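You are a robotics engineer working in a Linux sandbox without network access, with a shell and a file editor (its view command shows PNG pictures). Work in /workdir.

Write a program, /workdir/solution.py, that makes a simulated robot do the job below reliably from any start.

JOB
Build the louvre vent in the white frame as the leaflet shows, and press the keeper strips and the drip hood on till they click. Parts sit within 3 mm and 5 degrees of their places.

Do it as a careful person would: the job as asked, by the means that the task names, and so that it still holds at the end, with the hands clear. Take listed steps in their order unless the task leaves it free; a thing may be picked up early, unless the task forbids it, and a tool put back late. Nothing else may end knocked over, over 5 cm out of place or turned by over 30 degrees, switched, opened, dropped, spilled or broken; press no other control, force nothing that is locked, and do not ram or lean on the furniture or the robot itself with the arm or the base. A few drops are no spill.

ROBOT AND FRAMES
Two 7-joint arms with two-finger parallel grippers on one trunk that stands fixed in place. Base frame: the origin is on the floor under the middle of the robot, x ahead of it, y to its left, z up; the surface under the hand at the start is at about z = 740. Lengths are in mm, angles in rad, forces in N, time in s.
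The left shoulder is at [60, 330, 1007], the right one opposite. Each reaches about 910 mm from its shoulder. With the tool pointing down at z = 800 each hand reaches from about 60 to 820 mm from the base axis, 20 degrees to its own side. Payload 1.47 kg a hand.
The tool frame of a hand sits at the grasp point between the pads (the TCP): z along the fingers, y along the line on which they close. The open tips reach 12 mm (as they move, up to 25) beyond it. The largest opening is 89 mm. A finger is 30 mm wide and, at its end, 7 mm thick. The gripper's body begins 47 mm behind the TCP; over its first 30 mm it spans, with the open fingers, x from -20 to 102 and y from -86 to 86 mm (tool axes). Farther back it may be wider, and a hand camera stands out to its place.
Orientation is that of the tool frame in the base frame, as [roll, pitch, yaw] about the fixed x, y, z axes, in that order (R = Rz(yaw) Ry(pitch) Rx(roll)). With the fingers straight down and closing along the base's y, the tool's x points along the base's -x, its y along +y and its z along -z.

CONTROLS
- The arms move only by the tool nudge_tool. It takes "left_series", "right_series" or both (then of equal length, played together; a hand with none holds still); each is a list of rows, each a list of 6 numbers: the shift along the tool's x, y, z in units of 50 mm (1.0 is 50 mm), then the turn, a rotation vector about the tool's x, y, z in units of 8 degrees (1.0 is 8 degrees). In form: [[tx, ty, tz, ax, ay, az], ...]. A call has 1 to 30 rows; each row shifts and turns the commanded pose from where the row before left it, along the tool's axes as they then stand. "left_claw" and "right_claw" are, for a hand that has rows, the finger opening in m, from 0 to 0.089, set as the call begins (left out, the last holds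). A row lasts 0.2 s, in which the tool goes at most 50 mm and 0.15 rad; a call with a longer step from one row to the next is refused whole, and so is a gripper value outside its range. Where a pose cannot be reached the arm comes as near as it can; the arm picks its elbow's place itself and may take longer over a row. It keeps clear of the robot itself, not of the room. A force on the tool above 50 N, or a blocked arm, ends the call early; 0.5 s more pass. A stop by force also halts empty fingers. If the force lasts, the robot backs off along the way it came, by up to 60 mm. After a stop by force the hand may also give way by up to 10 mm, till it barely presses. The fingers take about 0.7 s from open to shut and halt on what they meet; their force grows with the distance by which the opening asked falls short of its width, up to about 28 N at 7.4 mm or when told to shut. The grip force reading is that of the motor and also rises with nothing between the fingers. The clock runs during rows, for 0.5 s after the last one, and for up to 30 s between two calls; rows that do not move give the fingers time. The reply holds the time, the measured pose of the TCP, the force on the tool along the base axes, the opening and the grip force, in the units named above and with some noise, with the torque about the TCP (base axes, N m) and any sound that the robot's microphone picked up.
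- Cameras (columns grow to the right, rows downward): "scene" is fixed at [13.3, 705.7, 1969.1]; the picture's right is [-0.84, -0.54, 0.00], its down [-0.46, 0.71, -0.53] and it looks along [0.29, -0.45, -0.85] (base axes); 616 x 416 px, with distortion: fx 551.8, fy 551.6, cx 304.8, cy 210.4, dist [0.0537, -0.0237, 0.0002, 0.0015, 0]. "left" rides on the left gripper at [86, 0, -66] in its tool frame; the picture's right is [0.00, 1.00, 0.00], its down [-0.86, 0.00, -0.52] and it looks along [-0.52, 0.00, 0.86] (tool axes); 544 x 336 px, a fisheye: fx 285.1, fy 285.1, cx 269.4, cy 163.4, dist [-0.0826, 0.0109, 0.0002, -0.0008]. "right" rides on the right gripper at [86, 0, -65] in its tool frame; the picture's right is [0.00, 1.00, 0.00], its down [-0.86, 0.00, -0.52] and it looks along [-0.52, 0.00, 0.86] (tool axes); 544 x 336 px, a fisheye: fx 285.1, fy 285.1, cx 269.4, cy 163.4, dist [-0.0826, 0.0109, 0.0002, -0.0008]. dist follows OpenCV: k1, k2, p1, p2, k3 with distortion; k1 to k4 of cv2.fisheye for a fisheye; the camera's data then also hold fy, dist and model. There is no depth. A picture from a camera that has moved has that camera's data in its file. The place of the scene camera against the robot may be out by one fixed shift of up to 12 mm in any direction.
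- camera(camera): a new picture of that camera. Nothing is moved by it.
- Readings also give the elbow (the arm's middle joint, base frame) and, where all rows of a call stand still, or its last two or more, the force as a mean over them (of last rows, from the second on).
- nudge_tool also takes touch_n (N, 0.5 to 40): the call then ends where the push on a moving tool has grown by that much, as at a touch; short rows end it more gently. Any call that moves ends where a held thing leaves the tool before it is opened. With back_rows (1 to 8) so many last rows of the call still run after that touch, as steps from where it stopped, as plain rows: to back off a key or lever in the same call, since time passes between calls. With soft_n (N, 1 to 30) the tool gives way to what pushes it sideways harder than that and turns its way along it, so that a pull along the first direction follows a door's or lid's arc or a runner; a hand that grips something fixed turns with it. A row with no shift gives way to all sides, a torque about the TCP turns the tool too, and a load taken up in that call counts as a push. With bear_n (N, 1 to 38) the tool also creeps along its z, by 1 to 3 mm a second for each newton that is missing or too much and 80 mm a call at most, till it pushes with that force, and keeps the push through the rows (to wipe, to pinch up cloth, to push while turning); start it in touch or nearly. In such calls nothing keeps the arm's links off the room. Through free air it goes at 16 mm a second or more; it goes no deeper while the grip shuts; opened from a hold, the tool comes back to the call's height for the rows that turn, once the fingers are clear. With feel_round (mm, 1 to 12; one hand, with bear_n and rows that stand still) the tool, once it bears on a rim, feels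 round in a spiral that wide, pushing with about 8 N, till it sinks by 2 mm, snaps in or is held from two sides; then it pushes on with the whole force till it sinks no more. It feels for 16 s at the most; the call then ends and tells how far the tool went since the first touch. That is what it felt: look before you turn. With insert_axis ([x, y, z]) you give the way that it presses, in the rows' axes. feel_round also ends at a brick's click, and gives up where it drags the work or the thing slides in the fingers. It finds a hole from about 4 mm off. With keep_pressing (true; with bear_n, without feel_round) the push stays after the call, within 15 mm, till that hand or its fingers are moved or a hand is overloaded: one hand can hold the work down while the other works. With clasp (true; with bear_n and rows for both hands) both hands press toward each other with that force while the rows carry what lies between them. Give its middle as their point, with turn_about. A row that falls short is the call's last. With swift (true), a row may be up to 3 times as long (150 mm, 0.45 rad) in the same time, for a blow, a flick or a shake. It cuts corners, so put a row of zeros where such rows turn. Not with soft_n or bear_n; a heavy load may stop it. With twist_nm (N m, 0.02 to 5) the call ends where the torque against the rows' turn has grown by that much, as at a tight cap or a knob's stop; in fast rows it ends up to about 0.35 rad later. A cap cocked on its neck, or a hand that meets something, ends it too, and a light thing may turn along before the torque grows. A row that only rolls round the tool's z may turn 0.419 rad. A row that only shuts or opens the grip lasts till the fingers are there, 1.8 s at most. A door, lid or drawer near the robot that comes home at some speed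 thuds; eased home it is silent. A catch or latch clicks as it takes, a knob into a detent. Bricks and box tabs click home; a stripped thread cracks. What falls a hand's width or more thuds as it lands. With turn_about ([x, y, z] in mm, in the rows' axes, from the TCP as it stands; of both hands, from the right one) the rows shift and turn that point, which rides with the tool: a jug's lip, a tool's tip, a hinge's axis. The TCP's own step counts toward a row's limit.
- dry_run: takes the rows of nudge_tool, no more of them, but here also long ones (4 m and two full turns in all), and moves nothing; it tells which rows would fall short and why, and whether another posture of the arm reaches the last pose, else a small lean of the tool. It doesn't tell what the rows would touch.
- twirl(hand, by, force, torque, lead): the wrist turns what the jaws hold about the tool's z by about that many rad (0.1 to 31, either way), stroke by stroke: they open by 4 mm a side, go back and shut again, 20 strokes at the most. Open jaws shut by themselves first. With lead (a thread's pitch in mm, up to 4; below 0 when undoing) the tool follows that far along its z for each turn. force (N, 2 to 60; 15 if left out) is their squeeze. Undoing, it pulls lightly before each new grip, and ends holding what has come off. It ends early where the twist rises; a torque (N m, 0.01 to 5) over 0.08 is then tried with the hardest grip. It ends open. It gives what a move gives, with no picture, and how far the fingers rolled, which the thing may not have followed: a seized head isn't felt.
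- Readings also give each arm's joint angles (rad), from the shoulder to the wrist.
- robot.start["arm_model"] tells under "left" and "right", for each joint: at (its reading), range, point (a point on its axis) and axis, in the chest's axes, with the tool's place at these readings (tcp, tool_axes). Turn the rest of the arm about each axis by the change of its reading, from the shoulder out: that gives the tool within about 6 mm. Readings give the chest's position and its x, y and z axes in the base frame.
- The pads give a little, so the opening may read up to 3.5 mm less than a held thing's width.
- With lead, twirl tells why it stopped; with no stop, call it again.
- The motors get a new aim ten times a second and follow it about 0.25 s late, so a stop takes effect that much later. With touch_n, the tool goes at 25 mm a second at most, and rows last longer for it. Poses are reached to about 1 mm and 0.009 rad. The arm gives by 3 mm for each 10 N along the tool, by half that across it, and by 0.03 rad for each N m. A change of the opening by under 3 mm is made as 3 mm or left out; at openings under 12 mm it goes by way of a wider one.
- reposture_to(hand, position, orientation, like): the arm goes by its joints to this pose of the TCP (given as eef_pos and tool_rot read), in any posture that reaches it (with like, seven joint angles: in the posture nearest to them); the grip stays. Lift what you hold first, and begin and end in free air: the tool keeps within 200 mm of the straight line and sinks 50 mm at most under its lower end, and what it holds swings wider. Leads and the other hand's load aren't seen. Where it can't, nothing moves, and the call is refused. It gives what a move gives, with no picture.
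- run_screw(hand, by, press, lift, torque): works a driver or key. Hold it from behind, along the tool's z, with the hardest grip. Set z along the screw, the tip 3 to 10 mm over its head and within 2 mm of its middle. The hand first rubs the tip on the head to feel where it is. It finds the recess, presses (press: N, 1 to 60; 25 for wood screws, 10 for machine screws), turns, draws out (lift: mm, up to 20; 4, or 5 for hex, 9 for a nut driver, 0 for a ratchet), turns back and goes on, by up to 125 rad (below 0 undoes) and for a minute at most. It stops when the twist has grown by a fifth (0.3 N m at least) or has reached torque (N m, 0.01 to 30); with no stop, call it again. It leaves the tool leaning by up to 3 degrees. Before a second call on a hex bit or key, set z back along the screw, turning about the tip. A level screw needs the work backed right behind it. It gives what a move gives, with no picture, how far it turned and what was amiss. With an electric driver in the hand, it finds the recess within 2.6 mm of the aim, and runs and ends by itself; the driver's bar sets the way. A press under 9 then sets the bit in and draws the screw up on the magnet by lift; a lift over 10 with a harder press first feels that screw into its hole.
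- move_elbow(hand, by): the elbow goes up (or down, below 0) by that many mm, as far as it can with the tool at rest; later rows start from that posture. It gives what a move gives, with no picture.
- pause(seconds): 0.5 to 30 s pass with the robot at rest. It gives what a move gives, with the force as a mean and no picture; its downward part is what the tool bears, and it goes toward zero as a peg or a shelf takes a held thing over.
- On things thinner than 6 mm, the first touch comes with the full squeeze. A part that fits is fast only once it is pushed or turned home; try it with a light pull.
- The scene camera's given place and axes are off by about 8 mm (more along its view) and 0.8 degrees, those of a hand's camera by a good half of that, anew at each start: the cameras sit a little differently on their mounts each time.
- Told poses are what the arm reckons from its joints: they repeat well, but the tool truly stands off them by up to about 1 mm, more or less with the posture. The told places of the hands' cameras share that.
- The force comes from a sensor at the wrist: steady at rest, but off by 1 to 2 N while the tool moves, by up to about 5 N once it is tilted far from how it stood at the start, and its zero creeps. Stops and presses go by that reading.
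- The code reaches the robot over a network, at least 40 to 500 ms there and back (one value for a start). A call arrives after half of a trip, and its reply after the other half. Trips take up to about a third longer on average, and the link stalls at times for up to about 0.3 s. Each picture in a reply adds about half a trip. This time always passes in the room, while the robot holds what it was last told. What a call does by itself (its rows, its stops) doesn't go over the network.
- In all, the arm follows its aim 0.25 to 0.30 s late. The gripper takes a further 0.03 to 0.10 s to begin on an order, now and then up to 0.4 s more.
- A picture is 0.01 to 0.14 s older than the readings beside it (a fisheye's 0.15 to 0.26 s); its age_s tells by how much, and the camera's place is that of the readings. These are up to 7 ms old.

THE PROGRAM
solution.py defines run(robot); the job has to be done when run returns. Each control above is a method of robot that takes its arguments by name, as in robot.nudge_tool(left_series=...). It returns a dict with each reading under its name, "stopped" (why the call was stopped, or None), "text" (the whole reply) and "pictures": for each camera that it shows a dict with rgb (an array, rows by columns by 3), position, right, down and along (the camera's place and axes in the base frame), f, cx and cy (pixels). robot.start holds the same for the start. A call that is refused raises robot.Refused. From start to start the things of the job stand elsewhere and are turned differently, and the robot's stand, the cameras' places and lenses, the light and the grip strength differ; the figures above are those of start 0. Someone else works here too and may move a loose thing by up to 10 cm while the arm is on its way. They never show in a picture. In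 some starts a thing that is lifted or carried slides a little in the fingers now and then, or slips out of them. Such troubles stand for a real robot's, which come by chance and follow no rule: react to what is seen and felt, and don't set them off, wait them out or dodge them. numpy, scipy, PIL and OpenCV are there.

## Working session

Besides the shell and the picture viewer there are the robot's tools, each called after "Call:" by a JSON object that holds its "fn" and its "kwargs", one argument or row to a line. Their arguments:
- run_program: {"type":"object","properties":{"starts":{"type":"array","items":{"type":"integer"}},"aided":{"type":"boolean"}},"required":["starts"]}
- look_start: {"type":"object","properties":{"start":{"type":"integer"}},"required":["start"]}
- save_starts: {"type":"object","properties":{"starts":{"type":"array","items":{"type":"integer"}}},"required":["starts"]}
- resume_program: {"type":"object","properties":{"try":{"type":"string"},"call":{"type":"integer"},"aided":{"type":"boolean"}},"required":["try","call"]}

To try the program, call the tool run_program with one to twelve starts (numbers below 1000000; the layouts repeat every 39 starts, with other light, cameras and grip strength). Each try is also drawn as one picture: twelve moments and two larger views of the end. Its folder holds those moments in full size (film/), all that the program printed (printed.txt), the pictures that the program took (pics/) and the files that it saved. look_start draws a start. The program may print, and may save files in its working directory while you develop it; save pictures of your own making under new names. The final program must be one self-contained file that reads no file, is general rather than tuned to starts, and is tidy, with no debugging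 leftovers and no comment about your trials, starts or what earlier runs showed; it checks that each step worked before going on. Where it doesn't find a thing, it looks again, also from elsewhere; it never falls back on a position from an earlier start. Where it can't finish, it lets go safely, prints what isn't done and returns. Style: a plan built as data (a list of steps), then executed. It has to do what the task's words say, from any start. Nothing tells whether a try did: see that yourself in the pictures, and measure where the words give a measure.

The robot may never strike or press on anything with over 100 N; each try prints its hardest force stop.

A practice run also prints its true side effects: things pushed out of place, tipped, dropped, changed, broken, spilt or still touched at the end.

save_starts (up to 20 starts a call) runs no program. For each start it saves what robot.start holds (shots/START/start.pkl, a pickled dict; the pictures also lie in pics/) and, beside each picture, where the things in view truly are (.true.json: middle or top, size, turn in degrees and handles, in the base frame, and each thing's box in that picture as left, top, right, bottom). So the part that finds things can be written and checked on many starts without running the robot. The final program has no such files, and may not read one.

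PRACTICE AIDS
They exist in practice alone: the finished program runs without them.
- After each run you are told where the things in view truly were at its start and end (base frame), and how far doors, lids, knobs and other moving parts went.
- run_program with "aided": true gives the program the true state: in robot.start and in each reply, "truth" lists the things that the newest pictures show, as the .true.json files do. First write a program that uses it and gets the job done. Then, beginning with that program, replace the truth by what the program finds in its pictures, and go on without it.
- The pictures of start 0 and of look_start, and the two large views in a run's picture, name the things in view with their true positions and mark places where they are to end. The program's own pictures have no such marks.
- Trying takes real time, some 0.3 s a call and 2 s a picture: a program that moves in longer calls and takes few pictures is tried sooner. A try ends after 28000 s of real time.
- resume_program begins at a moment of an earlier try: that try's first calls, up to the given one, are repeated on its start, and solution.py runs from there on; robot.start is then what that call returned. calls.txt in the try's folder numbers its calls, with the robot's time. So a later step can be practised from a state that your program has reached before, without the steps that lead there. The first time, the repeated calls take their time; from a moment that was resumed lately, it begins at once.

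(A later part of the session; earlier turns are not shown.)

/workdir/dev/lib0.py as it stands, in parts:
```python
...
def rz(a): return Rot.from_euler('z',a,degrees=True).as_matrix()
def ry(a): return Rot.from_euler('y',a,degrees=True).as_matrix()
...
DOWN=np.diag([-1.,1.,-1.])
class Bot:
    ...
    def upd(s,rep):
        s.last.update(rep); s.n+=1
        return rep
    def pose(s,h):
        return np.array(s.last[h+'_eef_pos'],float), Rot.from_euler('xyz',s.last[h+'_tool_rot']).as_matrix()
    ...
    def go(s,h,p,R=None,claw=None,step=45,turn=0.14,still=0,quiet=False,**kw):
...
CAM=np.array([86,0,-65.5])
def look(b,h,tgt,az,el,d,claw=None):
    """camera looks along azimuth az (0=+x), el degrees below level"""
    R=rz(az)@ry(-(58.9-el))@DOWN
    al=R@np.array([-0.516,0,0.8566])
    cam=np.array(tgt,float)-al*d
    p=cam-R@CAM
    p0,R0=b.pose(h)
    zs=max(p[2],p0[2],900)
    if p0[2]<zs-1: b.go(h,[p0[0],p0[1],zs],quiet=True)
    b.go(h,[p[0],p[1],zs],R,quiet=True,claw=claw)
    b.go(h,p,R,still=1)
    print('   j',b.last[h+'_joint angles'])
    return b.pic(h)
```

```bash
cd /workdir; cat > dev/kin0.py <<'E'
UPPER=np.array([52.5,0,293.]); FORE=np.array([-77.5,0,342.5]); WRIST=np.array([-76.,0,97.]); TOOL=149.8
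LO=np.array([-3.054,-2.024,-3.054,-0.052,-3.054,-1.658,-3.054]); HI=np.array([3.054,2.059,3.054,3.159,3.054,3.106,3.054])
SH={'left':np.array([60,330,1007.]),'right':np.array([60,-330,1007.])}
SG={'left':np.array([-1,1,-1,1,-1,1,-1.]),'right':np.ones(7)}
def Rz(a):
    a=np.asarray(a,float);c,s,o,z=np.cos(a),np.sin(a),np.ones_like(a),np.zeros_like(a)
    return np.stack([c,-s,z,s,c,z,z,z,o],-1).reshape(a.shape+(3,3))
def Ry(a):
    a=np.asarray(a,float);c,s,o,z=np.cos(a),np.sin(a),np.ones_like(a),np.zeros_like(a)
    return np.stack([c,z,s,z,o,z,-s,z,c],-1).reshape(a.shape+(3,3))
def fk(h,q):
    q=np.asarray(q,float)*SG[h]
    R3=Rz(q[...,0])@Ry(q[...,1])@Rz(q[...,2]); E=SH[h]+R3@UPPER
    R4=R3@Ry(q[...,3]); W=E+R4@FORE
    R6=R4@Rz(q[...,4])@Ry(q[...,5]); R=R6@Rz(q[...,6]+np.pi)
    return W+R6@WRIST+R[...,2]*TOOL,R,E,W
def wrap(a): return (a+np.pi)%(2*np.pi)-np.pi
def ik_all(h,p,R,n=240):
    q7=np.linspace(-3.05,3.05,n)
    R6=R@Rz(-q7-np.pi); d=p-R[:,2]*TOOL-R6@WRIST-SH[h]
    a,b=np.linalg.norm(UPPER),np.linalg.norm(FORE)
    c=((d**2).sum(1)-a*a-b*b)/(2*a*b)
    q4=math.atan2(UPPER[0],UPPER[2])-math.atan2(FORE[0],FORE[2])+np.arccos(np.clip(c,-1,1))
    d4=Ry(-q4)@UPPER+FORE; d6=np.einsum('nji,nj->ni',R6,d)
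    s5=-d6[:,1]/d4[:,0]; ok=(abs(c)<1)&(abs(s5)<1)
    q7,R6,q4,d4,d6,s5=[v[ok] for v in (q7,R6,q4,d4,d6,s5)]
    out=[]
    for q5 in (np.arcsin(s5),wrap(np.pi-np.arcsin(s5))):
        q6=wrap(np.arctan2(np.cos(q5)*d4[:,0],d4[:,2])-np.arctan2(d6[:,0],d6[:,2]))
        R3=R6@Ry(-q6)@Rz(-q5)@Ry(-q4)
        for s in (1,-1):
            q2=s*np.arccos(np.clip(R3[:,2,2],-1,1))
            q1=np.arctan2(s*R3[:,1,2],s*R3[:,0,2]); q3=np.arctan2(s*R3[:,2,1],-s*R3[:,2,0])
            out.append(np.stack([q1,q2,q3,q4,q5,q6,q7],1))
    q=np.concatenate(out)*SG[h]
    return q[((q>LO)&(q<HI)).all(1)]
def cost(h,q):
    _,_,E,W=fk(h,q)
    m=np.minimum(q-LO,HI-q)
    return (np.maximum(0,0.5-m)**2).sum(-1)*20+0.3*q[...,2]**2+0.3*q[...,4]**2+0.1*q[...,0]**2+(np.maximum(0,1200-E[...,2])/150)**2+3*np.maximum(0,0.9-q[...,3])
def best(h,p,R):
    q=ik_all(h,np.asarray(p,float),R)
    if not len(q): return None
    return q[np.argmin(cost(h,q))]
def repo(b,h,p,R,q=None):
    if q is None: q=best(h,p,R)
    if q is None: print('NO IK',p); return None
    t=b.last['time_s']
    try:
        rep=b.upd(b.r.reposture_to(hand=h,position=[float(v) for v in p],orientation=[float(v) for v in Rot.from_matrix(R).as_euler('xyz')],like=[float(v) for v in q]))
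    except b.r.Refused as e:
        print('refused',p,q,e); return None
    p1,R1=b.pose(h)
    print(h,'repo',np.array(p),'err',p1-p,'rot',np.degrees(Rot.from_matrix(R1@R.T).as_rotvec()),'q',q,'dq',np.array(rep[h+'_joint angles'])-q,rep['stopped'],'dt %.1f'%(rep['time_s']-t))
    return rep
E
cat > tmp/k.py <<'E'
exec(open('dev/lib0.py').read()+open('dev/kin0.py').read())
for st in (0,7,9):
  s=pickle.load(open(f'shots/{st}/start.pkl','rb'))
  for h in ('left','right'):
    p,R,E,W=fk(h,s['arm_model'][h]['at']); print(p-s[h+'_eef_pos'],E-s[h+'_elbow'])
    q=ik_all(h,p,R); P=fk(h,q)[0]; print(len(q),abs(P-p).max(),best(h,p,R),s[h+'_joint angles'])
E
python3 tmp/k.py
cat > dev/e3.py <<'E'
def run(robot):
    b=Bot(robot)
    h='right'
    def err(p,R,tag):
        p1,R1=b.pose(h); print('   ',tag,p1-p,np.degrees(Rot.from_matrix(R1@R.T).as_rotvec()),b.last['time_s'])
    repo(b,'left',[350,550,1050],rz(0)@DOWN)
    for p,R in [([430,150,900],DOWN),([430,-100,880],rz(-90)@DOWN),([430,-250,850],rz(180)@DOWN),([500,50,850],rz(90)@DOWN)]:
        p=np.array(p,float)
        rep=repo(b,h,p,R)
        if rep is None: continue
        for i in range(2):
            b.upd(robot.pause(seconds=1)); err(p,R,'pause')
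        for i in range(2):
            b.upd(robot.nudge_tool(right_series=[[0]*6])); err(p,R,'zero')
        for i in range(3):
            b.go(h,p,R,quiet=True); err(p,R,'corr')
        for i in range(5):
            b.upd(robot.nudge_tool(right_series=[[0.3/50,0,0,0,0,0.1/8]])); err(p,R,'x+.3')
        for i in range(3):
            b.upd(robot.nudge_tool(right_series=[[0,0,10/50,0,0,0]])); err(p,R,'z+10')
        b.upd(robot.nudge_tool(right_series=[[0,0,-30/50,0,0,0]])); err(p,R,'z-30')
    print(rep['text'])
    print(robot.dry_run(right_series=[[0,0,-1,0,0,0],[0,20,0,0,0,0]]))
E
cat dev/lib0.py dev/kin0.py dev/e3.py > solution.py
```

```text
[0.28 0.19 0.02] [ 0.02 -0.15 -0.17]
318 6.821210263296962e-13 [ 1.29 -0.74 -0.95  2.16 -0.58  1.48 -2.59] [0.92, -0.499, -0.738, 2.19, -0.337, 1.347, -2.819]
[ 0.12 -0.    0.03] [-0.34 -0.47 -0.46]
228 6.821210263296962e-13 [ 0.55 -0.17  0.13  1.87  0.02  1.44 -2.46] [0.632, -0.171, 0.059, 1.874, 0.01, 1.438, -2.452]
[-0.11  0.43 -0.08] [-0.35 -0.42  0.05]
283 4.547473508864641e-13 [ 1.04 -0.34 -0.55  2.08 -0.18  1.36 -2.59] [0.682, -0.297, -0.257, 2.086, -0.075, 1.344, -2.686]
[ 0.02  0.21 -0.22] [0.46 0.38 0.28]
285 6.821210263296962e-13 [ 0.89 -0.2  -0.39  2.06 -0.08  1.27 -2.62] [1.456, -0.309, -0.88, 2.054, -0.246, 1.297, -2.475]
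[ 0.02 -0.03  0.09] [-0.42  0.17 -0.38]
271 6.821210263296962e-13 [ 1.04 -0.32 -0.55  2.04 -0.17  1.38 -2.59] [0.688, -0.274, -0.248, 2.044, -0.068, 1.365, -2.679]
[ 0.24 -0.   -0.04] [-0.24  0.12  0.28]
298 4.547473508864641e-13 [ 1.03 -0.4  -0.56  2.12 -0.21  1.37 -2.59] [1.417, -0.541, -0.829, 2.103, -0.393, 1.436, -2.421]
```

Call:
{"fn": "run_program", "kwargs": {
  "starts": [0]
}}

```text
start 0: the program ran to its end; ended at 85 s after 70 calls; force stops 0; side effects: none; picture: runs/006_start0/film.png
truly, at the start (base frame, mm): insect screen middle [409.0, -259.0, 748.0], turned 4.0 degrees; black slat comb middle [431.0, -26.0, 767.0], turned -90.0 degrees; black slat comb middle [431.0, -78.0, 767.0], turned -90.0 degrees; louvre slat middle [331.0, 405.0, 764.0], turned -90.0 degrees; louvre slat middle [361.0, 405.0, 764.0], turned -90.0 degrees; louvre slat middle [391.0, 405.0, 764.0], turned -90.0 degrees; louvre slat middle [421.0, 405.0, 764.0], turned -90.0 degrees; louvre slat middle [451.0, 405.0, 764.0], turned -90.0 degrees; louvre slat middle [481.0, 405.0, 764.0], turned -90.0 degrees; louvre slat middle [511.0, 405.0, 764.0], turned -90.0 degrees; white keeper strip middle [583.0, 412.0, 746.0], turned 2.0 degrees; white keeper strip middle [633.0, 219.0, 746.0], turned 0.0 degrees; drip hood middle [711.0, -124.0, 747.0], turned -152.0 degrees; leaflet middle [782.0, 250.0, 873.0], turned -83.0 degrees; label middle [479.0, 665.0, 815.0], turned -90.0 degrees; label feeder middle [517.0, 665.0, 777.0], turned -90.0 degrees
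truly, at the end (base frame, mm): insect screen middle [409.0, -259.0, 748.0], turned 4.0 degrees; black slat comb middle [431.0, -26.0, 767.0], turned -90.0 degrees; black slat comb middle [431.0, -78.0, 767.0], turned -90.0 degrees; louvre slat middle [331.0, 405.0, 764.0], turned -90.0 degrees; louvre slat middle [361.0, 405.0, 764.0], turned -90.0 degrees; louvre slat middle [391.0, 405.0, 764.0], turned -90.0 degrees; louvre slat middle [421.0, 405.0, 764.0], turned -90.0 degrees; louvre slat middle [451.0, 405.0, 764.0], turned -90.0 degrees; louvre slat middle [481.0, 405.0, 764.0], turned -90.0 degrees; louvre slat middle [511.0, 405.0, 764.0], turned -90.0 degrees; white keeper strip middle [583.0, 412.0, 746.0], turned 2.0 degrees; white keeper strip middle [633.0, 219.0, 746.0], turned 0.0 degrees; drip hood middle [711.0, -124.0, 747.0], turned -152.0 degrees; label middle [479.0, 665.0, 815.0], turned -90.0 degrees; leaflet middle [782.0, 250.0, 873.0], turned -83.0 degrees; label feeder middle [517.0, 665.0, 777.0], turned -90.0 degrees
truly, parts that move: mailer right inner wall turns from 90 (shut) to 0 (open) degrees: 0 at the start, 0 to 0 on the way, 0 at the end
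+.3 [ 0.  -0.1  0. ] [0.02 0.   0.29] 56.4
    x+.3 [ 0.  -0.1  0. ] [0.02 0.   0.29] 57.4
    x+.3 [1.  0.7 0.2] [-0.03  0.   -0.17] 58.4
    x+.3 [1.  0.6 0.2] [-0.03  0.   -0.17] 59.4
    x+.3 [1.  0.6 0.2] [-0.03  0.   -0.17] 60.3
    z+10 [ 1.6  0.7 -9.6] [-0.03  0.   -0.17] 61.2
    z+10 [  1.2   0.2 -20.5] [-0.03  0.   -0.17] 62.3
    z+10 [  0.9   0.  -30.7] [-0.03  0.   -0.17] 63.3
    z-30 [1.6 0.3 0.7] [-0.03 -0.23 -0.23] 64.2
right repo [500.  50. 850.] err [ 0.1 -0.1 -0.4] rot [-0.23  0.09 -0.07] q [ 0.6   0.5   0.14  1.72 -0.08  0.93  2.34] dq [ 0.02  0.   -0.02 -0.    0.01  0.   -0.01] None dt 3.3
    pause [-0.1 -0.1 -0.2] [-0.11  0.09 -0.01] 69.2
    pause [-0.1 -0.1 -0.2] [-0.11  0.09 -0.01] 71.0
    zero [-0.1 -0.1 -0.2] [-0.11  0.09 -0.01] 72.0
    zero [-0.1 -0.1 -0.2] [-0.11  0.09 -0.01] 73.1
    corr [-0.1 -0.1 -0.2] [-0.11  0.09 -0.01] 74.0
    corr [-0.2 -0.2  0.6] [ 0.11 -0.26 -0.01] 75.0
    corr [0.6 0.2 0.5] [-0.11  0.09 -0.01] 76.1
    x+.3 [0.3 0.  0. ] [-0.11  0.09 -0.01] 77.1
    x+.3 [0.3 0.  0.1] [-0.11  0.09 -0.01] 78.1
    x+.3 [0.3 0.  0.1] [-0.11  0.09 -0.01] 79.0
    x+.3 [ 0.8 -0.9  0. ] [-0.11  0.09 -0.47] 80.0
    x+.3 [ 0.4 -1.1  0.1] [-0.11  0.09 -0.47] 80.9
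    z+10 [ 0.1 -1.1 -9.6] [-0.11  0.09 -0.47] 81.9
    z+10 [  0.1  -1.1 -19.8] [-0.11  0.09 -0.47] 82.9
    z+10 [  0.3  -0.9 -30.2] [-0.11  0.09 -0.47] 83.9
    z-30 [ 0.3 -1.2 -1.2] [-0.23  0.09 -0.47] 84.9
time_s: 67.5
left_eef_pos: [350.0, 550.0, 1050.2]
left_tool_rot: [3.141, 0.0, -3.14]
left_ft_force: [0.1, 0.0, 0.1]
left_torque: [0.01, 0.01, 0.0]
left_finger_gap: 88.9
left_grip_force: 0.0
left_joint angles: [-0.504, -0.394, -0.119, 2.187, -0.047, 1.347, 2.539]
left_elbow: [-0.0, 304.0, 1297.0]
right_eef_pos: [500.1, 49.9, 849.6]
right_tool_rot: [3.14, -0.004, -1.572]
right_ft_force: [0.5, 0.1, 0.2]
right_torque: [-0.01, 0.05, 0.0]
right_finger_gap: 88.9
right_grip_force: 0.1
right_joint angles: [0.616, 0.499, 0.112, 1.717, -0.068, 0.934, 2.328]
right_elbow: [207.8, -218.1, 1239.0]
chest position: [0.1, 0.0, 1006.9]
chest axes: [[1.0, 0.0001, 0.0], [-0.0001, 1.0, 0.0], [0.0, 0.0, 1.0]]
{'stopped': None, 'text': "right hand would fall short: row 2 (row 2: the arm would meet the robot's body; short by 486.0 mm and 0.0 rad; another posture of the arm reaches the last pose)", 'right hand would fall short': "row 2 (row 2: the arm would meet the robot's body; short by 486.0 mm and 0.0 rad; another posture of the arm reaches the last pose)", 'pictures': {}}
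```

```bash
cd /workdir; cut -c1-200 runs/006_start0/printed.txt | head -42
```

```text
left repo [ 350  550 1050] err [-0.1  0.   0.2] rot [0.03 0.   0.21] q [-0.5  -0.39 -0.13  2.19 -0.05  1.35  2.54] dq [-0.01  0.    0.01 -0.    0.    0.    0.  ] None dt 6.8
right repo [430. 150. 900.] err [-0.5  0.1 -0.3] rot [-0.21 -0.    0.02] q [ 0.81  0.52  0.13  1.53 -0.07  1.09 -2.18] dq [-0.03  0.    0.05 -0.   -0.03  0.    0.02] None dt 1.8
    pause [-0.1 -0.1  0. ] [-0.03 -0.06 -0.09] 10.3
    pause [-0.1 -0.1 -0.1] [-0.03 -0.06 -0.09] 12.0
    zero [-0.1 -0.1 -0.1] [-0.03 -0.06 -0.09] 13.0
    zero [-0.1 -0.1  0. ] [-0.03 -0.06 -0.09] 13.9
    corr [-0.1 -0.1  0. ] [-0.03 -0.06 -0.09] 14.9
    corr [-0.1 -0.1  0. ] [-0.03 -0.06 -0.09] 15.8
    corr [ 0.4  0.4 -0.3] [-0.03 -0.06 -0.09] 16.8
    x+.3 [-0.3  0.1  0. ] [-0.03 -0.06 -0.09] 17.7
    x+.3 [-0.3  0.1 -0.3] [-0.03 -0.06 -0.03] 18.9
    x+.3 [-0.3  0.  -0.2] [-0.03 -0.06 -0.09] 19.8
    x+.3 [-0.3  0.  -0.3] [-0.03 -0.06 -0.09] 20.8
    x+.3 [-2.   0.5  0.2] [-0.03 -0.06 -0.03] 21.7
    z+10 [-1.4  0.7 -9.7] [-0.03 -0.06 -0.09] 22.6
    z+10 [ -0.8  -0.2 -20.1] [-0.03 -0.06 -0.03] 23.6
    z+10 [ -1.1   0.3 -29.2] [-0.03 -0.06 -0.09] 24.6
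    z-30 [-1.3  0.3  0.3] [-0.03 -0.06 -0.03] 25.6
right repo [ 430. -100.  880.] err [-0.2 -0.5 -0.6] rot [ 0.   -0.09  0.13] q [-0.32  0.01  0.88  2.3  -0.01  0.83 -1.01] dq [ 0.13 -0.   -0.13  0.    0.   -0.   -0.01] None dt 2.3
    pause [ 0.1 -0.1 -0.2] [ 0.11 -0.21  0.13] 29.7
    pause [ 0.2 -0.1 -0.2] [ 0.11 -0.21  0.13] 31.4
    zero [ 0.1 -0.1 -0.2] [ 0.11 -0.21  0.13] 32.4
    zero [ 0.1 -0.1 -0.2] [ 0.11 -0.21  0.13] 33.3
    corr [0.5 0.  0.2] [-0.17  0.21  0.07] 34.3
    corr [-0.6  0.6  0. ] [-0.   -0.09 -0.39] 35.2
    corr [-0.1 -0.6 -0.2] [ 0.11 -0.09  0.07] 36.2
    x+.3 [-0.2 -0.5 -0.2] [ 0.11 -0.09  0.07] 37.2
    x+.3 [-0.2 -0.5 -0.2] [ 0.11 -0.09  0.07] 38.1
    x+.3 [-0.1  1.2 -0.2] [ 0.11 -0.21  0.07] 39.0
    x+.3 [-0.1  1.1 -0.4] [ 0.11 -0.09 -0.39] 40.1
    x+.3 [-0.1  1.1 -0.4] [ 0.11 -0.09 -0.39] 41.0
    z+10 [-0.3  1.  -9.9] [-0.   -0.09 -0.33] 42.0
    z+10 [ -0.3   1.5 -20.1] [ 0.    0.03 -0.33] 42.9
    z+10 [ -0.6   1.6 -30.1] [ 0.    0.03 -0.33] 43.9
    z-30 [-0.7  1.   0.2] [ 0.    0.03 -0.39] 44.8
right repo [ 430. -250.  850.] err [-0.2 -0.3 -0.1] rot [ 0.03 -0.   -0.4 ] q [ 0.24 -0.11 -0.03  2.54 -0.01  0.72  0.22] dq [-0.01  0.    0.01  0.    0.   -0.    0.  ] None dt 2.3
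    pause [ 0.  -0.1  0. ] [ 0.02 -0.   -0.17] 48.8
    pause [ 0.  -0.1  0. ] [ 0.02 -0.   -0.17] 50.5
    zero [ 0.  -0.1  0. ] [ 0.02 -0.   -0.17] 51.5
    zero [ 0.  -0.1  0. ] [ 0.02 -0.   -0.17] 52.5
    corr [ 0.  -0.1  0. ] [0.02 0.   0.29] 53.5
    corr [ 0.  -0.1  0. ] [ 0.03 -0.   -0.29] 54.5
```

```bash
cd /workdir; cat > dev/e4.py <<'E'
def run(robot):
    b=Bot(robot)
    h='right'
    p=np.array([480,50,860.]);R=DOWN
    repo(b,h,p,R)
    b.upd(robot.pause(seconds=1))
    q0=np.array(b.last[h+'_joint angles'])
    for name,row in (('x',[0.25/50,0,0,0,0,0]),('yaw',[0,0,0,0,0,0.12/8])):
        for sg in (1,-1):
            for i in range(14):
                b.upd(robot.nudge_tool(right_series=[[sg*v for v in row]]))
                p=p+R@np.array(row[:3])*50*sg; R=R@rz(row[5]*8*sg)
                p1,R1=b.pose(h)
                print(name,sg,i,np.round(p1-p,1),np.round(np.degrees(Rot.from_matrix(R1@R.T).as_rotvec()),2),np.round((np.array(b.last[h+'_joint angles'])-q0)*1000).astype(int))
E
cat dev/lib0.py dev/kin0.py dev/e4.py > solution.py
```

```text
(no output)
```

Call:
{"fn": "run_program", "kwargs": {
  "starts": [1]
}}

```text
start 1: the program ran to its end; ended at 54 s after 58 calls; force stops 0; side effects: none; picture: runs/007_start1/film.png
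truly, at the start (base frame, mm): insect screen middle [520.0, -265.0, 748.0], turned 67.0 degrees; black slat comb middle [531.0, -26.0, 767.0], turned -90.0 degrees; black slat comb middle [531.0, -78.0, 767.0], turned -90.0 degrees; louvre slat middle [431.0, 405.0, 764.0], turned -90.0 degrees; louvre slat middle [461.0, 405.0, 764.0], turned -90.0 degrees; louvre slat middle [491.0, 405.0, 764.0], turned -90.0 degrees; louvre slat middle [521.0, 405.0, 764.0], turned -90.0 degrees; louvre slat middle [551.0, 405.0, 764.0], turned -90.0 degrees; louvre slat middle [581.0, 405.0, 764.0], turned -90.0 degrees; louvre slat middle [611.0, 405.0, 764.0], turned -90.0 degrees; white keeper strip middle [660.0, 409.0, 746.0], turned 6.0 degrees; white keeper strip middle [767.0, 430.0, 746.0], turned -23.0 degrees; drip hood middle [746.0, -222.0, 747.0], turned 14.0 degrees; label middle [579.0, 665.0, 815.0], turned -90.0 degrees
truly, at the end (base frame, mm): insect screen middle [520.0, -265.0, 748.0], turned 67.0 degrees; black slat comb middle [531.0, -26.0, 767.0], turned -90.0 degrees; black slat comb middle [531.0, -78.0, 767.0], turned -90.0 degrees; louvre slat middle [431.0, 405.0, 764.0], turned -90.0 degrees; louvre slat middle [461.0, 405.0, 764.0], turned -90.0 degrees; louvre slat middle [491.0, 405.0, 764.0], turned -90.0 degrees; louvre slat middle [521.0, 405.0, 764.0], turned -90.0 degrees; louvre slat middle [551.0, 405.0, 764.0], turned -90.0 degrees; louvre slat middle [581.0, 405.0, 764.0], turned -90.0 degrees; louvre slat middle [611.0, 405.0, 764.0], turned -90.0 degrees; white keeper strip middle [660.0, 409.0, 746.0], turned 6.0 degrees; white keeper strip middle [767.0, 430.0, 746.0], turned -23.0 degrees; drip hood middle [746.0, -222.0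, 747.0], turned 14.0 degrees; leaflet middle [840.0, 54.0, 873.0], turned -89.0 degrees; label middle [579.0, 665.0, 815.0], turned -90.0 degrees
.09 -0.17 -0.09] [ 0 -5  2  5  0 -2  1]
x -1 6 [ 0.1 -0.2  0. ] [ 0.09 -0.17 -0.09] [ 0 -5  2  5  0 -2  1]
x -1 7 [-0.1 -0.2  0. ] [ 0.09 -0.17 -0.09] [ 0 -5  2  5  0 -2  1]
x -1 8 [-0.4 -0.2  0. ] [ 0.09 -0.17 -0.09] [ 0 -5  2  5  0 -2  1]
x -1 9 [-0.6 -0.2  0. ] [ 0.09 -0.17 -0.09] [ 0 -5  2  5  0 -2  1]
x -1 10 [ 0.6 -0.1 -0.1] [ 0.03 -0.17 -0.09] [-1  0  2  0  0  0  0]
x -1 11 [0.3 0.  0.2] [ 0.09 -0.17 -0.09] [-1 -2  2  0  0  0  0]
x -1 12 [0.1 0.  0.1] [ 0.09 -0.17 -0.09] [-1 -2  2  0  0  0  0]
x -1 13 [-0.2  0.1  0.1] [ 0.09 -0.17 -0.09] [-1 -2  2  0  0  0  0]
yaw 1 0 [-0.2  0.1  0.1] [ 0.09 -0.17  0.03] [-1 -2  2  0  0  0  0]
yaw 1 1 [-0.2  0.   0.1] [ 0.09 -0.17  0.15] [-1 -2  2  0  0  0  0]
yaw 1 2 [-0.2  0.   0.1] [ 0.09 -0.17  0.27] [-1 -2  2  0  0  0  0]
yaw 1 3 [-0.2  0.   0.1] [-0.03 -0.17 -0.18] [ 0 -2  0  0  0  0  8]
yaw 1 4 [-0.2  0.1  0.1] [ 0.09 -0.17 -0.01] [ 0 -2  0  0  0  0  8]
yaw 1 5 [-0.2  0.   0.1] [-0.03 -0.17  0.11] [ 0 -2  0  0  0  0  8]
yaw 1 6 [-0.2  0.   0.1] [-0.03 -0.17  0.23] [ 0 -2  0  0  0  0  8]
yaw 1 7 [-0.2  0.1  0.1] [ 0.09 -0.17  0.35] [ 0 -2  0  0  0  0  8]
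yaw 1 8 [-0.2  0.   0.1] [-0.04 -0.17 -0.04] [ 0 -2 -2  0  0  0 17]
yaw 1 9 [-0.2  0.   0.1] [-0.04 -0.17  0.08] [ 0 -2 -2  0  0  0 17]
yaw 1 10 [-0.2  0.   0.1] [-0.04 -0.17  0.2 ] [ 0 -2 -2  0  0  0 17]
yaw 1 11 [-0.2  0.   0.1] [-0.04 -0.17  0.32] [ 0 -2 -2  0  0  0 17]
yaw 1 12 [-0.2  0.   0.1] [ 0.03 -0.23 -0.02] [ 2 -2 -2  0  2  0 24]
yaw 1 13 [-0.2  0.   0.1] [ 0.03 -0.23  0.1 ] [ 2 -2 -2  0  2  0 24]
yaw -1 0 [-0.2  0.   0.1] [ 0.03 -0.23 -0.02] [ 2 -2 -2  0  2  0 24]
yaw -1 1 [-0.2  0.   0.1] [ 0.03 -0.23 -0.14] [ 2 -2 -2  0  2  0 24]
yaw -1 2 [-0.2  0.   0.1] [ 0.03 -0.23 -0.26] [ 2 -2 -2  0  2  0 24]
yaw -1 3 [-0.2  0.   0.1] [ 0.02 -0.23  0.08] [ 0 -2  0  0  0  0 17]
yaw -1 4 [-0.2  0.   0.1] [ 0.02 -0.23 -0.04] [ 0 -2  0  0  0  0 17]
yaw -1 5 [-0.2  0.   0.1] [ 0.02 -0.23 -0.16] [ 0 -2  0  0  0  0 17]
yaw -1 6 [-0.2  0.   0.1] [ 0.02 -0.23 -0.28] [ 0 -2  0  0  0  0 17]
yaw -1 7 [-0.2  0.   0.1] [ 0.02 -0.17  0.11] [-1 -2  2  0  0  0  8]
yaw -1 8 [-0.2  0.   0.1] [ 0.02 -0.17 -0.01] [-1 -2  2  0  0  0  8]
yaw -1 9 [-0.2  0.   0.1] [ 0.02 -0.17 -0.13] [-1 -2  2  0  0  0  8]
yaw -1 10 [-0.2  0.   0.1] [ 0.02 -0.17 -0.25] [-1 -2  2  0  0  0  8]
yaw -1 11 [-0.3  0.   0.1] [-0.03 -0.17  0.15] [-3 -2  4  0 -2  0  0]
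yaw -1 12 [-0.2  0.   0.1] [-0.03 -0.17  0.03] [-3  0  4  0 -2  0  0]
yaw -1 13 [-0.2  0.   0.1] [-0.03 -0.17 -0.09] [-3 -2  4  0 -2  0  0]
```

```bash
cd /workdir; cut -c1-200 runs/007_start1/printed.txt | head -36
```

```text
right repo [480.  50. 860.] err [ 0.   0.  -0.2] rot [-0.09  0.   -0.09] q [ 0.62  0.43  0.13  1.78 -0.07  0.93 -2.36] dq [ 0.01  0.   -0.02 -0.    0.01  0.   -0.  ] None dt 1.5
x 1 0 [ 0.1 -0.1  0.2] [ 0.09 -0.17 -0.09] [0 0 0 0 0 0 0]
x 1 1 [ 0.4 -0.1  0.2] [ 0.09 -0.17 -0.09] [0 0 0 0 0 0 0]
x 1 2 [ 0.6 -0.1  0.2] [ 0.03 -0.17 -0.09] [0 0 0 0 0 0 0]
x 1 3 [ 0.   0.7 -0.1] [ 0.09 -0.17 -0.09] [ 0 -2  2  0  0  0  1]
x 1 4 [0.4 0.6 0. ] [ 0.09 -0.17 -0.09] [ 0 -2  2  0  0  0  1]
x 1 5 [ 0.2 -0.3  0.3] [ 0.09 -0.17 -0.09] [ 0 -5  2  5  0 -2  1]
x 1 6 [ 0.4 -0.3  0.2] [ 0.09 -0.17 -0.09] [ 0 -5  2  5  0 -2  1]
x 1 7 [ 0.7 -0.3  0.2] [ 0.09 -0.17 -0.09] [ 0 -5  2  5  0 -2  1]
x 1 8 [ 0.9 -0.3  0.2] [ 0.09 -0.17 -0.09] [ 0 -5  2  5  0 -2  1]
x 1 9 [ 1.1 -0.3  0.2] [ 0.09 -0.17 -0.09] [ 0 -5  2  5  0 -2  1]
x 1 10 [0.1 0.3 0.1] [ 0.09 -0.17 -0.09] [ 2 -5  2  7  0 -2  3]
x 1 11 [0.4 0.2 0.1] [ 0.09 -0.17 -0.09] [ 2 -5  2  7  0 -2  3]
x 1 12 [0.6 0.2 0.1] [ 0.09 -0.17 -0.09] [ 2 -5  2  7  0 -2  3]
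x 1 13 [ 0.4 -0.5 -0.2] [ 0.09 -0.17 -0.09] [ 0 -9  2 10  0 -4  1]
x -1 0 [ 0.2 -0.4 -0.2] [ 0.09 -0.17 -0.09] [ 0 -9  2 10  0 -4  1]
x -1 1 [-0.1 -0.4 -0.2] [ 0.09 -0.17 -0.09] [ 0 -9  2 10  0 -4  1]
x -1 2 [0.4 0.5 0.1] [ 0.03 -0.17 -0.09] [ 0 -5  2  5  0 -2  3]
x -1 3 [0.1 0.4 0.1] [ 0.09 -0.17 -0.09] [ 0 -5  2  7  0 -2  3]
x -1 4 [-0.1  0.4  0.1] [ 0.09 -0.17 -0.09] [ 0 -5  2  7  0 -2  3]
x -1 5 [ 0.5 -0.2  0. ] [ 0.09 -0.17 -0.09] [ 0 -5  2  5  0 -2  1]
x -1 6 [ 0.1 -0.2  0. ] [ 0.09 -0.17 -0.09] [ 0 -5  2  5  0 -2  1]
x -1 7 [-0.1 -0.2  0. ] [ 0.09 -0.17 -0.09] [ 0 -5  2  5  0 -2  1]
x -1 8 [-0.4 -0.2  0. ] [ 0.09 -0.17 -0.09] [ 0 -5  2  5  0 -2  1]
x -1 9 [-0.6 -0.2  0. ] [ 0.09 -0.17 -0.09] [ 0 -5  2  5  0 -2  1]
x -1 10 [ 0.6 -0.1 -0.1] [ 0.03 -0.17 -0.09] [-1  0  2  0  0  0  0]
x -1 11 [0.3 0.  0.2] [ 0.09 -0.17 -0.09] [-1 -2  2  0  0  0  0]
x -1 12 [0.1 0.  0.1] [ 0.09 -0.17 -0.09] [-1 -2  2  0  0  0  0]
x -1 13 [-0.2  0.1  0.1] [ 0.09 -0.17 -0.09] [-1 -2  2  0  0  0  0]
yaw 1 0 [-0.2  0.1  0.1] [ 0.09 -0.17  0.03] [-1 -2  2  0  0  0  0]
yaw 1 1 [-0.2  0.   0.1] [ 0.09 -0.17  0.15] [-1 -2  2  0  0  0  0]
yaw 1 2 [-0.2  0.   0.1] [ 0.09 -0.17  0.27] [-1 -2  2  0  0  0  0]
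yaw 1 3 [-0.2  0.   0.1] [-0.03 -0.17 -0.18] [ 0 -2  0  0  0  0  8]
yaw 1 4 [-0.2  0.1  0.1] [ 0.09 -0.17 -0.01] [ 0 -2  0  0  0  0  8]
yaw 1 5 [-0.2  0.   0.1] [-0.03 -0.17  0.11] [ 0 -2  0  0  0  0  8]
yaw 1 6 [-0.2  0.   0.1] [-0.03 -0.17  0.23] [ 0 -2  0  0  0  0  8]
```

```bash
cd /workdir; cat >> dev/kin0.py <<'E'
def view(b,h,tgt,az,el,d,roll=0):
    R=rz(az)@ry(-(58.9-el))@DOWN
    al=R@np.array([-0.516,0,0.8566])
    R=Rot.from_rotvec(al*math.radians(roll)).as_matrix()@R
    p=np.array(tgt,float)-al*d-R@CAM
    p0,R0=b.pose(h)
    up=np.array([0,0,max(0,930-p[2])])
    q=best(h,p,R)
    if q is None: print('NOIK',tgt,az,el); return
    if p0[2]<925: b.go(h,[p0[0],p0[1],930],quiet=True)
    qs=ik_all(h,p+up,R)
    if not len(qs): print('NOIK2'); return
    if repo(b,h,p+up,R,qs[np.argmin(((qs-q)**2).sum(1))]) is None: return
    if up[2]>0: b.go(h,p,R,quiet=True)
    b.upd(b.r.pause(seconds=0.8))
    pic=b.pic(h)
    b.views.append(dict(h=h,pic=pic,pose=b.pose(h),q=b.last[h+'_joint angles'],tag=(tgt,az,el,d),gap=b.last[h+'_finger_gap']))
Bot.views=[]
E
cat > dev/e5.py <<'E'
def run(robot):
    b=Bot(robot)
    # start 1: frame about (530,150); combs (531,-26),(531,-78)
    repo(b,'left',[350,600,1050],DOWN)
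    h='right'
    F=np.array([530,150,760.])
    for t,az,el,d in [(F,0,75,260),(F,0,50,280),(F,45,60,260),(F,-45,70,260),(F,90,65,250),(F,90,35,260),(F,135,70,260),(F,180,80,250),(F,-90,85,260),
        (F+[100,-85,0],30,55,135),(F+[100,-85,0],0,85,140),(F+[-100,-85,0],150,65,140),(F+[-100,-85,0],0,85,140),(F+[-100,85,0],110,45,150),
        ([531,-78,770],90,22,200),([461,-78,770],90,25,140),([601,-78,770],90,25,140),([531,-52,770],0,85,220),([531,-52,770],90,75,220),([440,-52,770],0,30,150),
        ([520,-265,750],67,75,230),([520,-265,750],-23,35,150),([520,-265,750],67,25,150),([520,-265,750],-23,75,230),
        ([746-72,-222-18,747],14,22,125),([746,-222,747],14,55,170),([746,-222,747],60,45,170),([746,-222,747],-40,45,170)]:
        view(b,h,t,az,el,d)
    b.go(h,[500,-300,1000]); repo(b,h,[350,-500,1050],DOWN)
    h='left'
    for t,az,el,d in [(F,0,75,260),(F,-90,65,250),(F,-90,30,260),(F,-45,50,260),(F,180,80,250),(F+[100,-85,0],-60,45,160),
        ([521,405,770],0,80,230),([521,405,770],-90,70,230),([521,499,764],-90,20,170),([431,405,764],0,30,200),
        ([649,514,746],-84,20,125),([660,409,746],-84,60,200),([660,409,746],6,55,200),([767+41,430+97,746],-70,30,140)]:
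        view(b,h,t,az,el,d)
    pickle.dump(b.views,open('views.pkl','wb'))
E
cat dev/lib0.py dev/kin0.py dev/e5.py > solution.py
```

```text
(no output)
```

Call:
{"fn": "run_program", "kwargs": {
  "starts": [1]
}}

```text
start 1: the program ran to its end; ended at 320 s after 195 calls; force stops 0; side effects: none; picture: runs/008_start1/film.png
truly, at the start (base frame, mm): insect screen middle [520.0, -265.0, 748.0], turned 67.0 degrees; black slat comb middle [531.0, -26.0, 767.0], turned -90.0 degrees; black slat comb middle [531.0, -78.0, 767.0], turned -90.0 degrees; louvre slat middle [431.0, 405.0, 764.0], turned -90.0 degrees; louvre slat middle [461.0, 405.0, 764.0], turned -90.0 degrees; louvre slat middle [491.0, 405.0, 764.0], turned -90.0 degrees; louvre slat middle [521.0, 405.0, 764.0], turned -90.0 degrees; louvre slat middle [551.0, 405.0, 764.0], turned -90.0 degrees; louvre slat middle [581.0, 405.0, 764.0], turned -90.0 degrees; louvre slat middle [611.0, 405.0, 764.0], turned -90.0 degrees; white keeper strip middle [660.0, 409.0, 746.0], turned 6.0 degrees; white keeper strip middle [767.0, 430.0, 746.0], turned -23.0 degrees; drip hood middle [746.0, -222.0, 747.0], turned 14.0 degrees; label middle [579.0, 665.0, 815.0], turned -90.0 degrees
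truly, at the end (base frame, mm): insect screen middle [520.0, -265.0, 748.0], turned 67.0 degrees; black slat comb middle [531.0, -26.0, 767.0], turned -90.0 degrees; black slat comb middle [531.0, -78.0, 767.0], turned -90.0 degrees; louvre slat middle [431.0, 405.0, 764.0], turned -90.0 degrees; louvre slat middle [461.0, 405.0, 764.0], turned -90.0 degrees; louvre slat middle [491.0, 405.0, 764.0], turned -90.0 degrees; louvre slat middle [521.0, 405.0, 764.0], turned -90.0 degrees; louvre slat middle [551.0, 405.0, 764.0], turned -90.0 degrees; louvre slat middle [581.0, 405.0, 764.0], turned -90.0 degrees; louvre slat middle [611.0, 405.0, 764.0], turned -90.0 degrees; white keeper strip middle [660.0, 409.0, 746.0], turned 6.0 degrees; white keeper strip middle [767.0, 430.0, 746.0], turned -23.0 degrees; label middle [579.0, 665.0, 815.0], turned -90.0 degrees; label feeder middle [617.0, 665.0, 777.0], turned -90.0 degrees; leaflet middle [840.0, 54.0, 873.0], turned -89.0 degrees; mailer right inner wall middle [521.0, 797.0, 741.0], turned to 0.0 degrees (shut 90.0, open 0.0)
truly, parts that move: mailer right inner wall turns from 90 (shut) to 0 (open) degrees: 0 at the start, 0 to 0 on the way, 0 at the end
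.    0.09] q [-0.65 -0.49  0.1   2.26  0.05  1.37  2.57] dq [-0.   -0.    0.01  0.   -0.   -0.   -0.  ] None dt 6.9
left repo [527.33 150.   930.  ] err [-0.33  0.3  -0.2 ] rot [ 0.2   0.11 -0.15] q [-0.39  0.5   0.88  1.66 -0.25  1.42 -2.59] dq [-0.    0.01  0.01 -0.   -0.01  0.01  0.  ] None dt 6.6
left repo [530.   176.96 930.  ] err [-0.3   0.24  0.3 ] rot [-0.2  -0.02 -0.22] q [ 0.2   0.15  0.16  1.97 -0.14  1.07  2.  ] dq [-0.05 -0.    0.05  0.   -0.    0.    0.  ] None dt 6.2
left repo [530.   268.14 930.  ] err [0.3  0.46 0.6 ] rot [-0.26  0.02 -0.23] q [-0.21  0.08  0.13  2.1   0.57  1.07  1.19] dq [ 0.05  0.   -0.05 -0.    0.01  0.01 -0.01] None dt 1.8
left repo [479.16 200.84 930.  ] err [-0.26 -0.14 -0.3 ] rot [ 0.03  0.08 -0.13] q [ 0.16 -0.15  0.1   2.35  0.13  0.81  2.54] dq [-0.04  0.    0.04 -0.    0.01  0.   -0.01] None dt 2.6
left repo [516.6 150.  930. ] err [0.4 0.  0.3] rot [-0.03  0.07 -0.24] q [ 0.35 -0.08  0.06  2.36 -0.28  0.54  0.63] dq [-0.08  0.    0.08 -0.    0.02  0.   -0.02] None dt 3.0
left repo [623.07  76.99 930.  ] err [0.23 0.61 0.3 ] rot [-0.04  0.02  0.08] q [0.24 0.39 0.16 1.7  0.11 0.86 2.41] dq [-0. -0.  0. -0. -0.  0.  0.] None dt 2.9
left repo [537.86 405.   930.  ] err [ 0.04 -0.3   0.2 ] rot [ 0.02 -0.02  0.03] q [ 0.76  0.74 -1.22  1.59  0.52  1.63  2.59] dq [-0.01 -0.02  0.02  0.   -0.02 -0.01  0.01] None dt 2.4
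left repo [521.   411.75 930.  ] err [0.1  0.25 0.5 ] rot [0.13 0.09 0.03] q [ 0.41  0.03 -0.51  2.14 -0.22  0.97  1.6 ] dq [ 0.02  0.   -0.02 -0.   -0.    0.   -0.  ] None dt 2.0
left repo [521.   550.65 930.  ] err [ 0.3  -0.55  0.  ] rot [ 0.28  0.03 -0.24] q [-0.72  0.5   0.05  1.54  0.49  1.57  0.78] dq [-0.   -0.    0.    0.   -0.01 -0.    0.  ] None dt 2.1
left repo [364.8 405.  930. ] err [-0.1 -0.1  0. ] rot [ 0.08 -0.21 -0.16] q [-0.87 -0.41  0.24  2.59 -2.47 -0.64 -1.11] dq [ 0.02 -0.   -0.02  0.   -0.    0.01 -0.  ] None dt 4.3
left repo [648.02 523.32 930.  ] err [-0.12 -0.42  0.  ] rot [ 0.27  0.1  -0.26] q [-0.64  0.8   0.16  1.08  0.5   1.56  1.08] dq [ 0.  0. -0. -0. -0.  0.  0.] None dt 4.4
left repo [658.41 424.08 930.  ] err [-0.11  1.02 -0.7 ] rot [-0.18  0.   -0.03] q [-0.11  0.49 -0.05  1.49  0.01  1.16  1.52] dq [-0.01  0.    0.    0.    0.   -0.   -0.  ] None dt 2.2
left repo [635.78 406.45 930.  ] err [ 0.92 -0.05  0.7 ] rot [ 0.11 -0.21 -0.17] q [ 0.77  0.67 -1.17  1.67  0.68  1.18  2.69] dq [ 0.    0.01 -0.01 -0.    0.01  0.   -0.01] None dt 2.4
NOIK [808, 527, 746] -70 30
```

```bash
cd /workdir; grep -n -i "refused\|NOIK" runs/008_start1/printed.txt | cut -c1-300; cat > dev/vis0.py <<'E'
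import cv2
def project(c,P):
    X=(P-c['position'])@np.array([c['right'],c['down'],c['along']]).T
    r=np.hypot(X[...,0],X[...,1])+1e-12; t=np.arctan2(r,X[...,2]); k=c['dist']; t2=t*t
    s=t*(1+t2*(k[0]+t2*(k[1]+t2*(k[2]+t2*k[3]))))/r
    return np.stack([c['cx']+c['f']*s*X[...,0],c['cy']+c['fy']*s*X[...,1]],-1)
def rays(c,uv):
    uv=np.asarray(uv,float); x=(uv[...,0]-c['cx'])/c['f']; y=(uv[...,1]-c['cy'])/c['fy']; d=np.hypot(x,y)+1e-12; t=d.copy(); k=c['dist']
    for i in range(12):
        t2=t*t; t=d/(1+t2*(k[0]+t2*(k[1]+t2*(k[2]+t2*k[3]))))
    X=np.stack([np.sin(t)*x/d,np.sin(t)*y/d,np.cos(t)],-1)
    return X@np.array([c['right'],c['down'],c['along']])
def plane_view(c,o,u,v,w,h,s):
    g=np.array(o,float)+np.arange(w)[None,:,None]*np.array(u)/s+np.arange(h)[:,None,None]*np.array(v)/s
    uv=project(c,g).astype(np.float32)
    return cv2.remap(c['rgb'],uv[...,0],uv[...,1],cv2.INTER_CUBIC)
E
cat > tmp/k.py <<'E'
exec(open('dev/lib0.py').read()+open('dev/vis0.py').read())
V=pickle.load(open('runs/008_start1/views.pkl','rb'))
print(len(V))
for i,v in enumerate(V):
    c=v['pic'];p,R=v['pose']
    if i in(0,1,30,31): print(i,v['h'],R.T@(c['position']-p),R.T@c['along'],R.T@c['right'])
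ims=[cv2.putText(cv2.resize(v['pic']['rgb'][::-1,::-1],(326,202),interpolation=cv2.INTER_AREA),str(i),(3,20),0,0.7,(255,255,0),2) for i,v in enumerate(V)]
while len(ims)%6: ims.append(ims[0]*0)
cv2.imwrite('tmp/a.png',np.vstack([np.hstack(ims[i:i+6]) for i in range(0,len(ims),6)])[...,::-1])
E
python3 tmp/k.py
```

```text
2:NOIK [530. 150. 760.] 0 75
12:NOIK [630.  65. 760.] 0 85
45:NOIK [808, 527, 746] -70 30
39
0 right [ 87.23   0.83 -66.74] [-0.52 -0.    0.86] [0. 1. 0.]
1 right [ 86.83   0.89 -66.26] [-0.52 -0.    0.86] [-0.  1.  0.]
30 left [ 86.11  -1.4  -65.4 ] [-0.52  0.    0.86] [ 0.  1. -0.]
31 left [ 87.98   0.09 -65.9 ] [-0.52 -0.    0.86] [0. 1. 0.]
```

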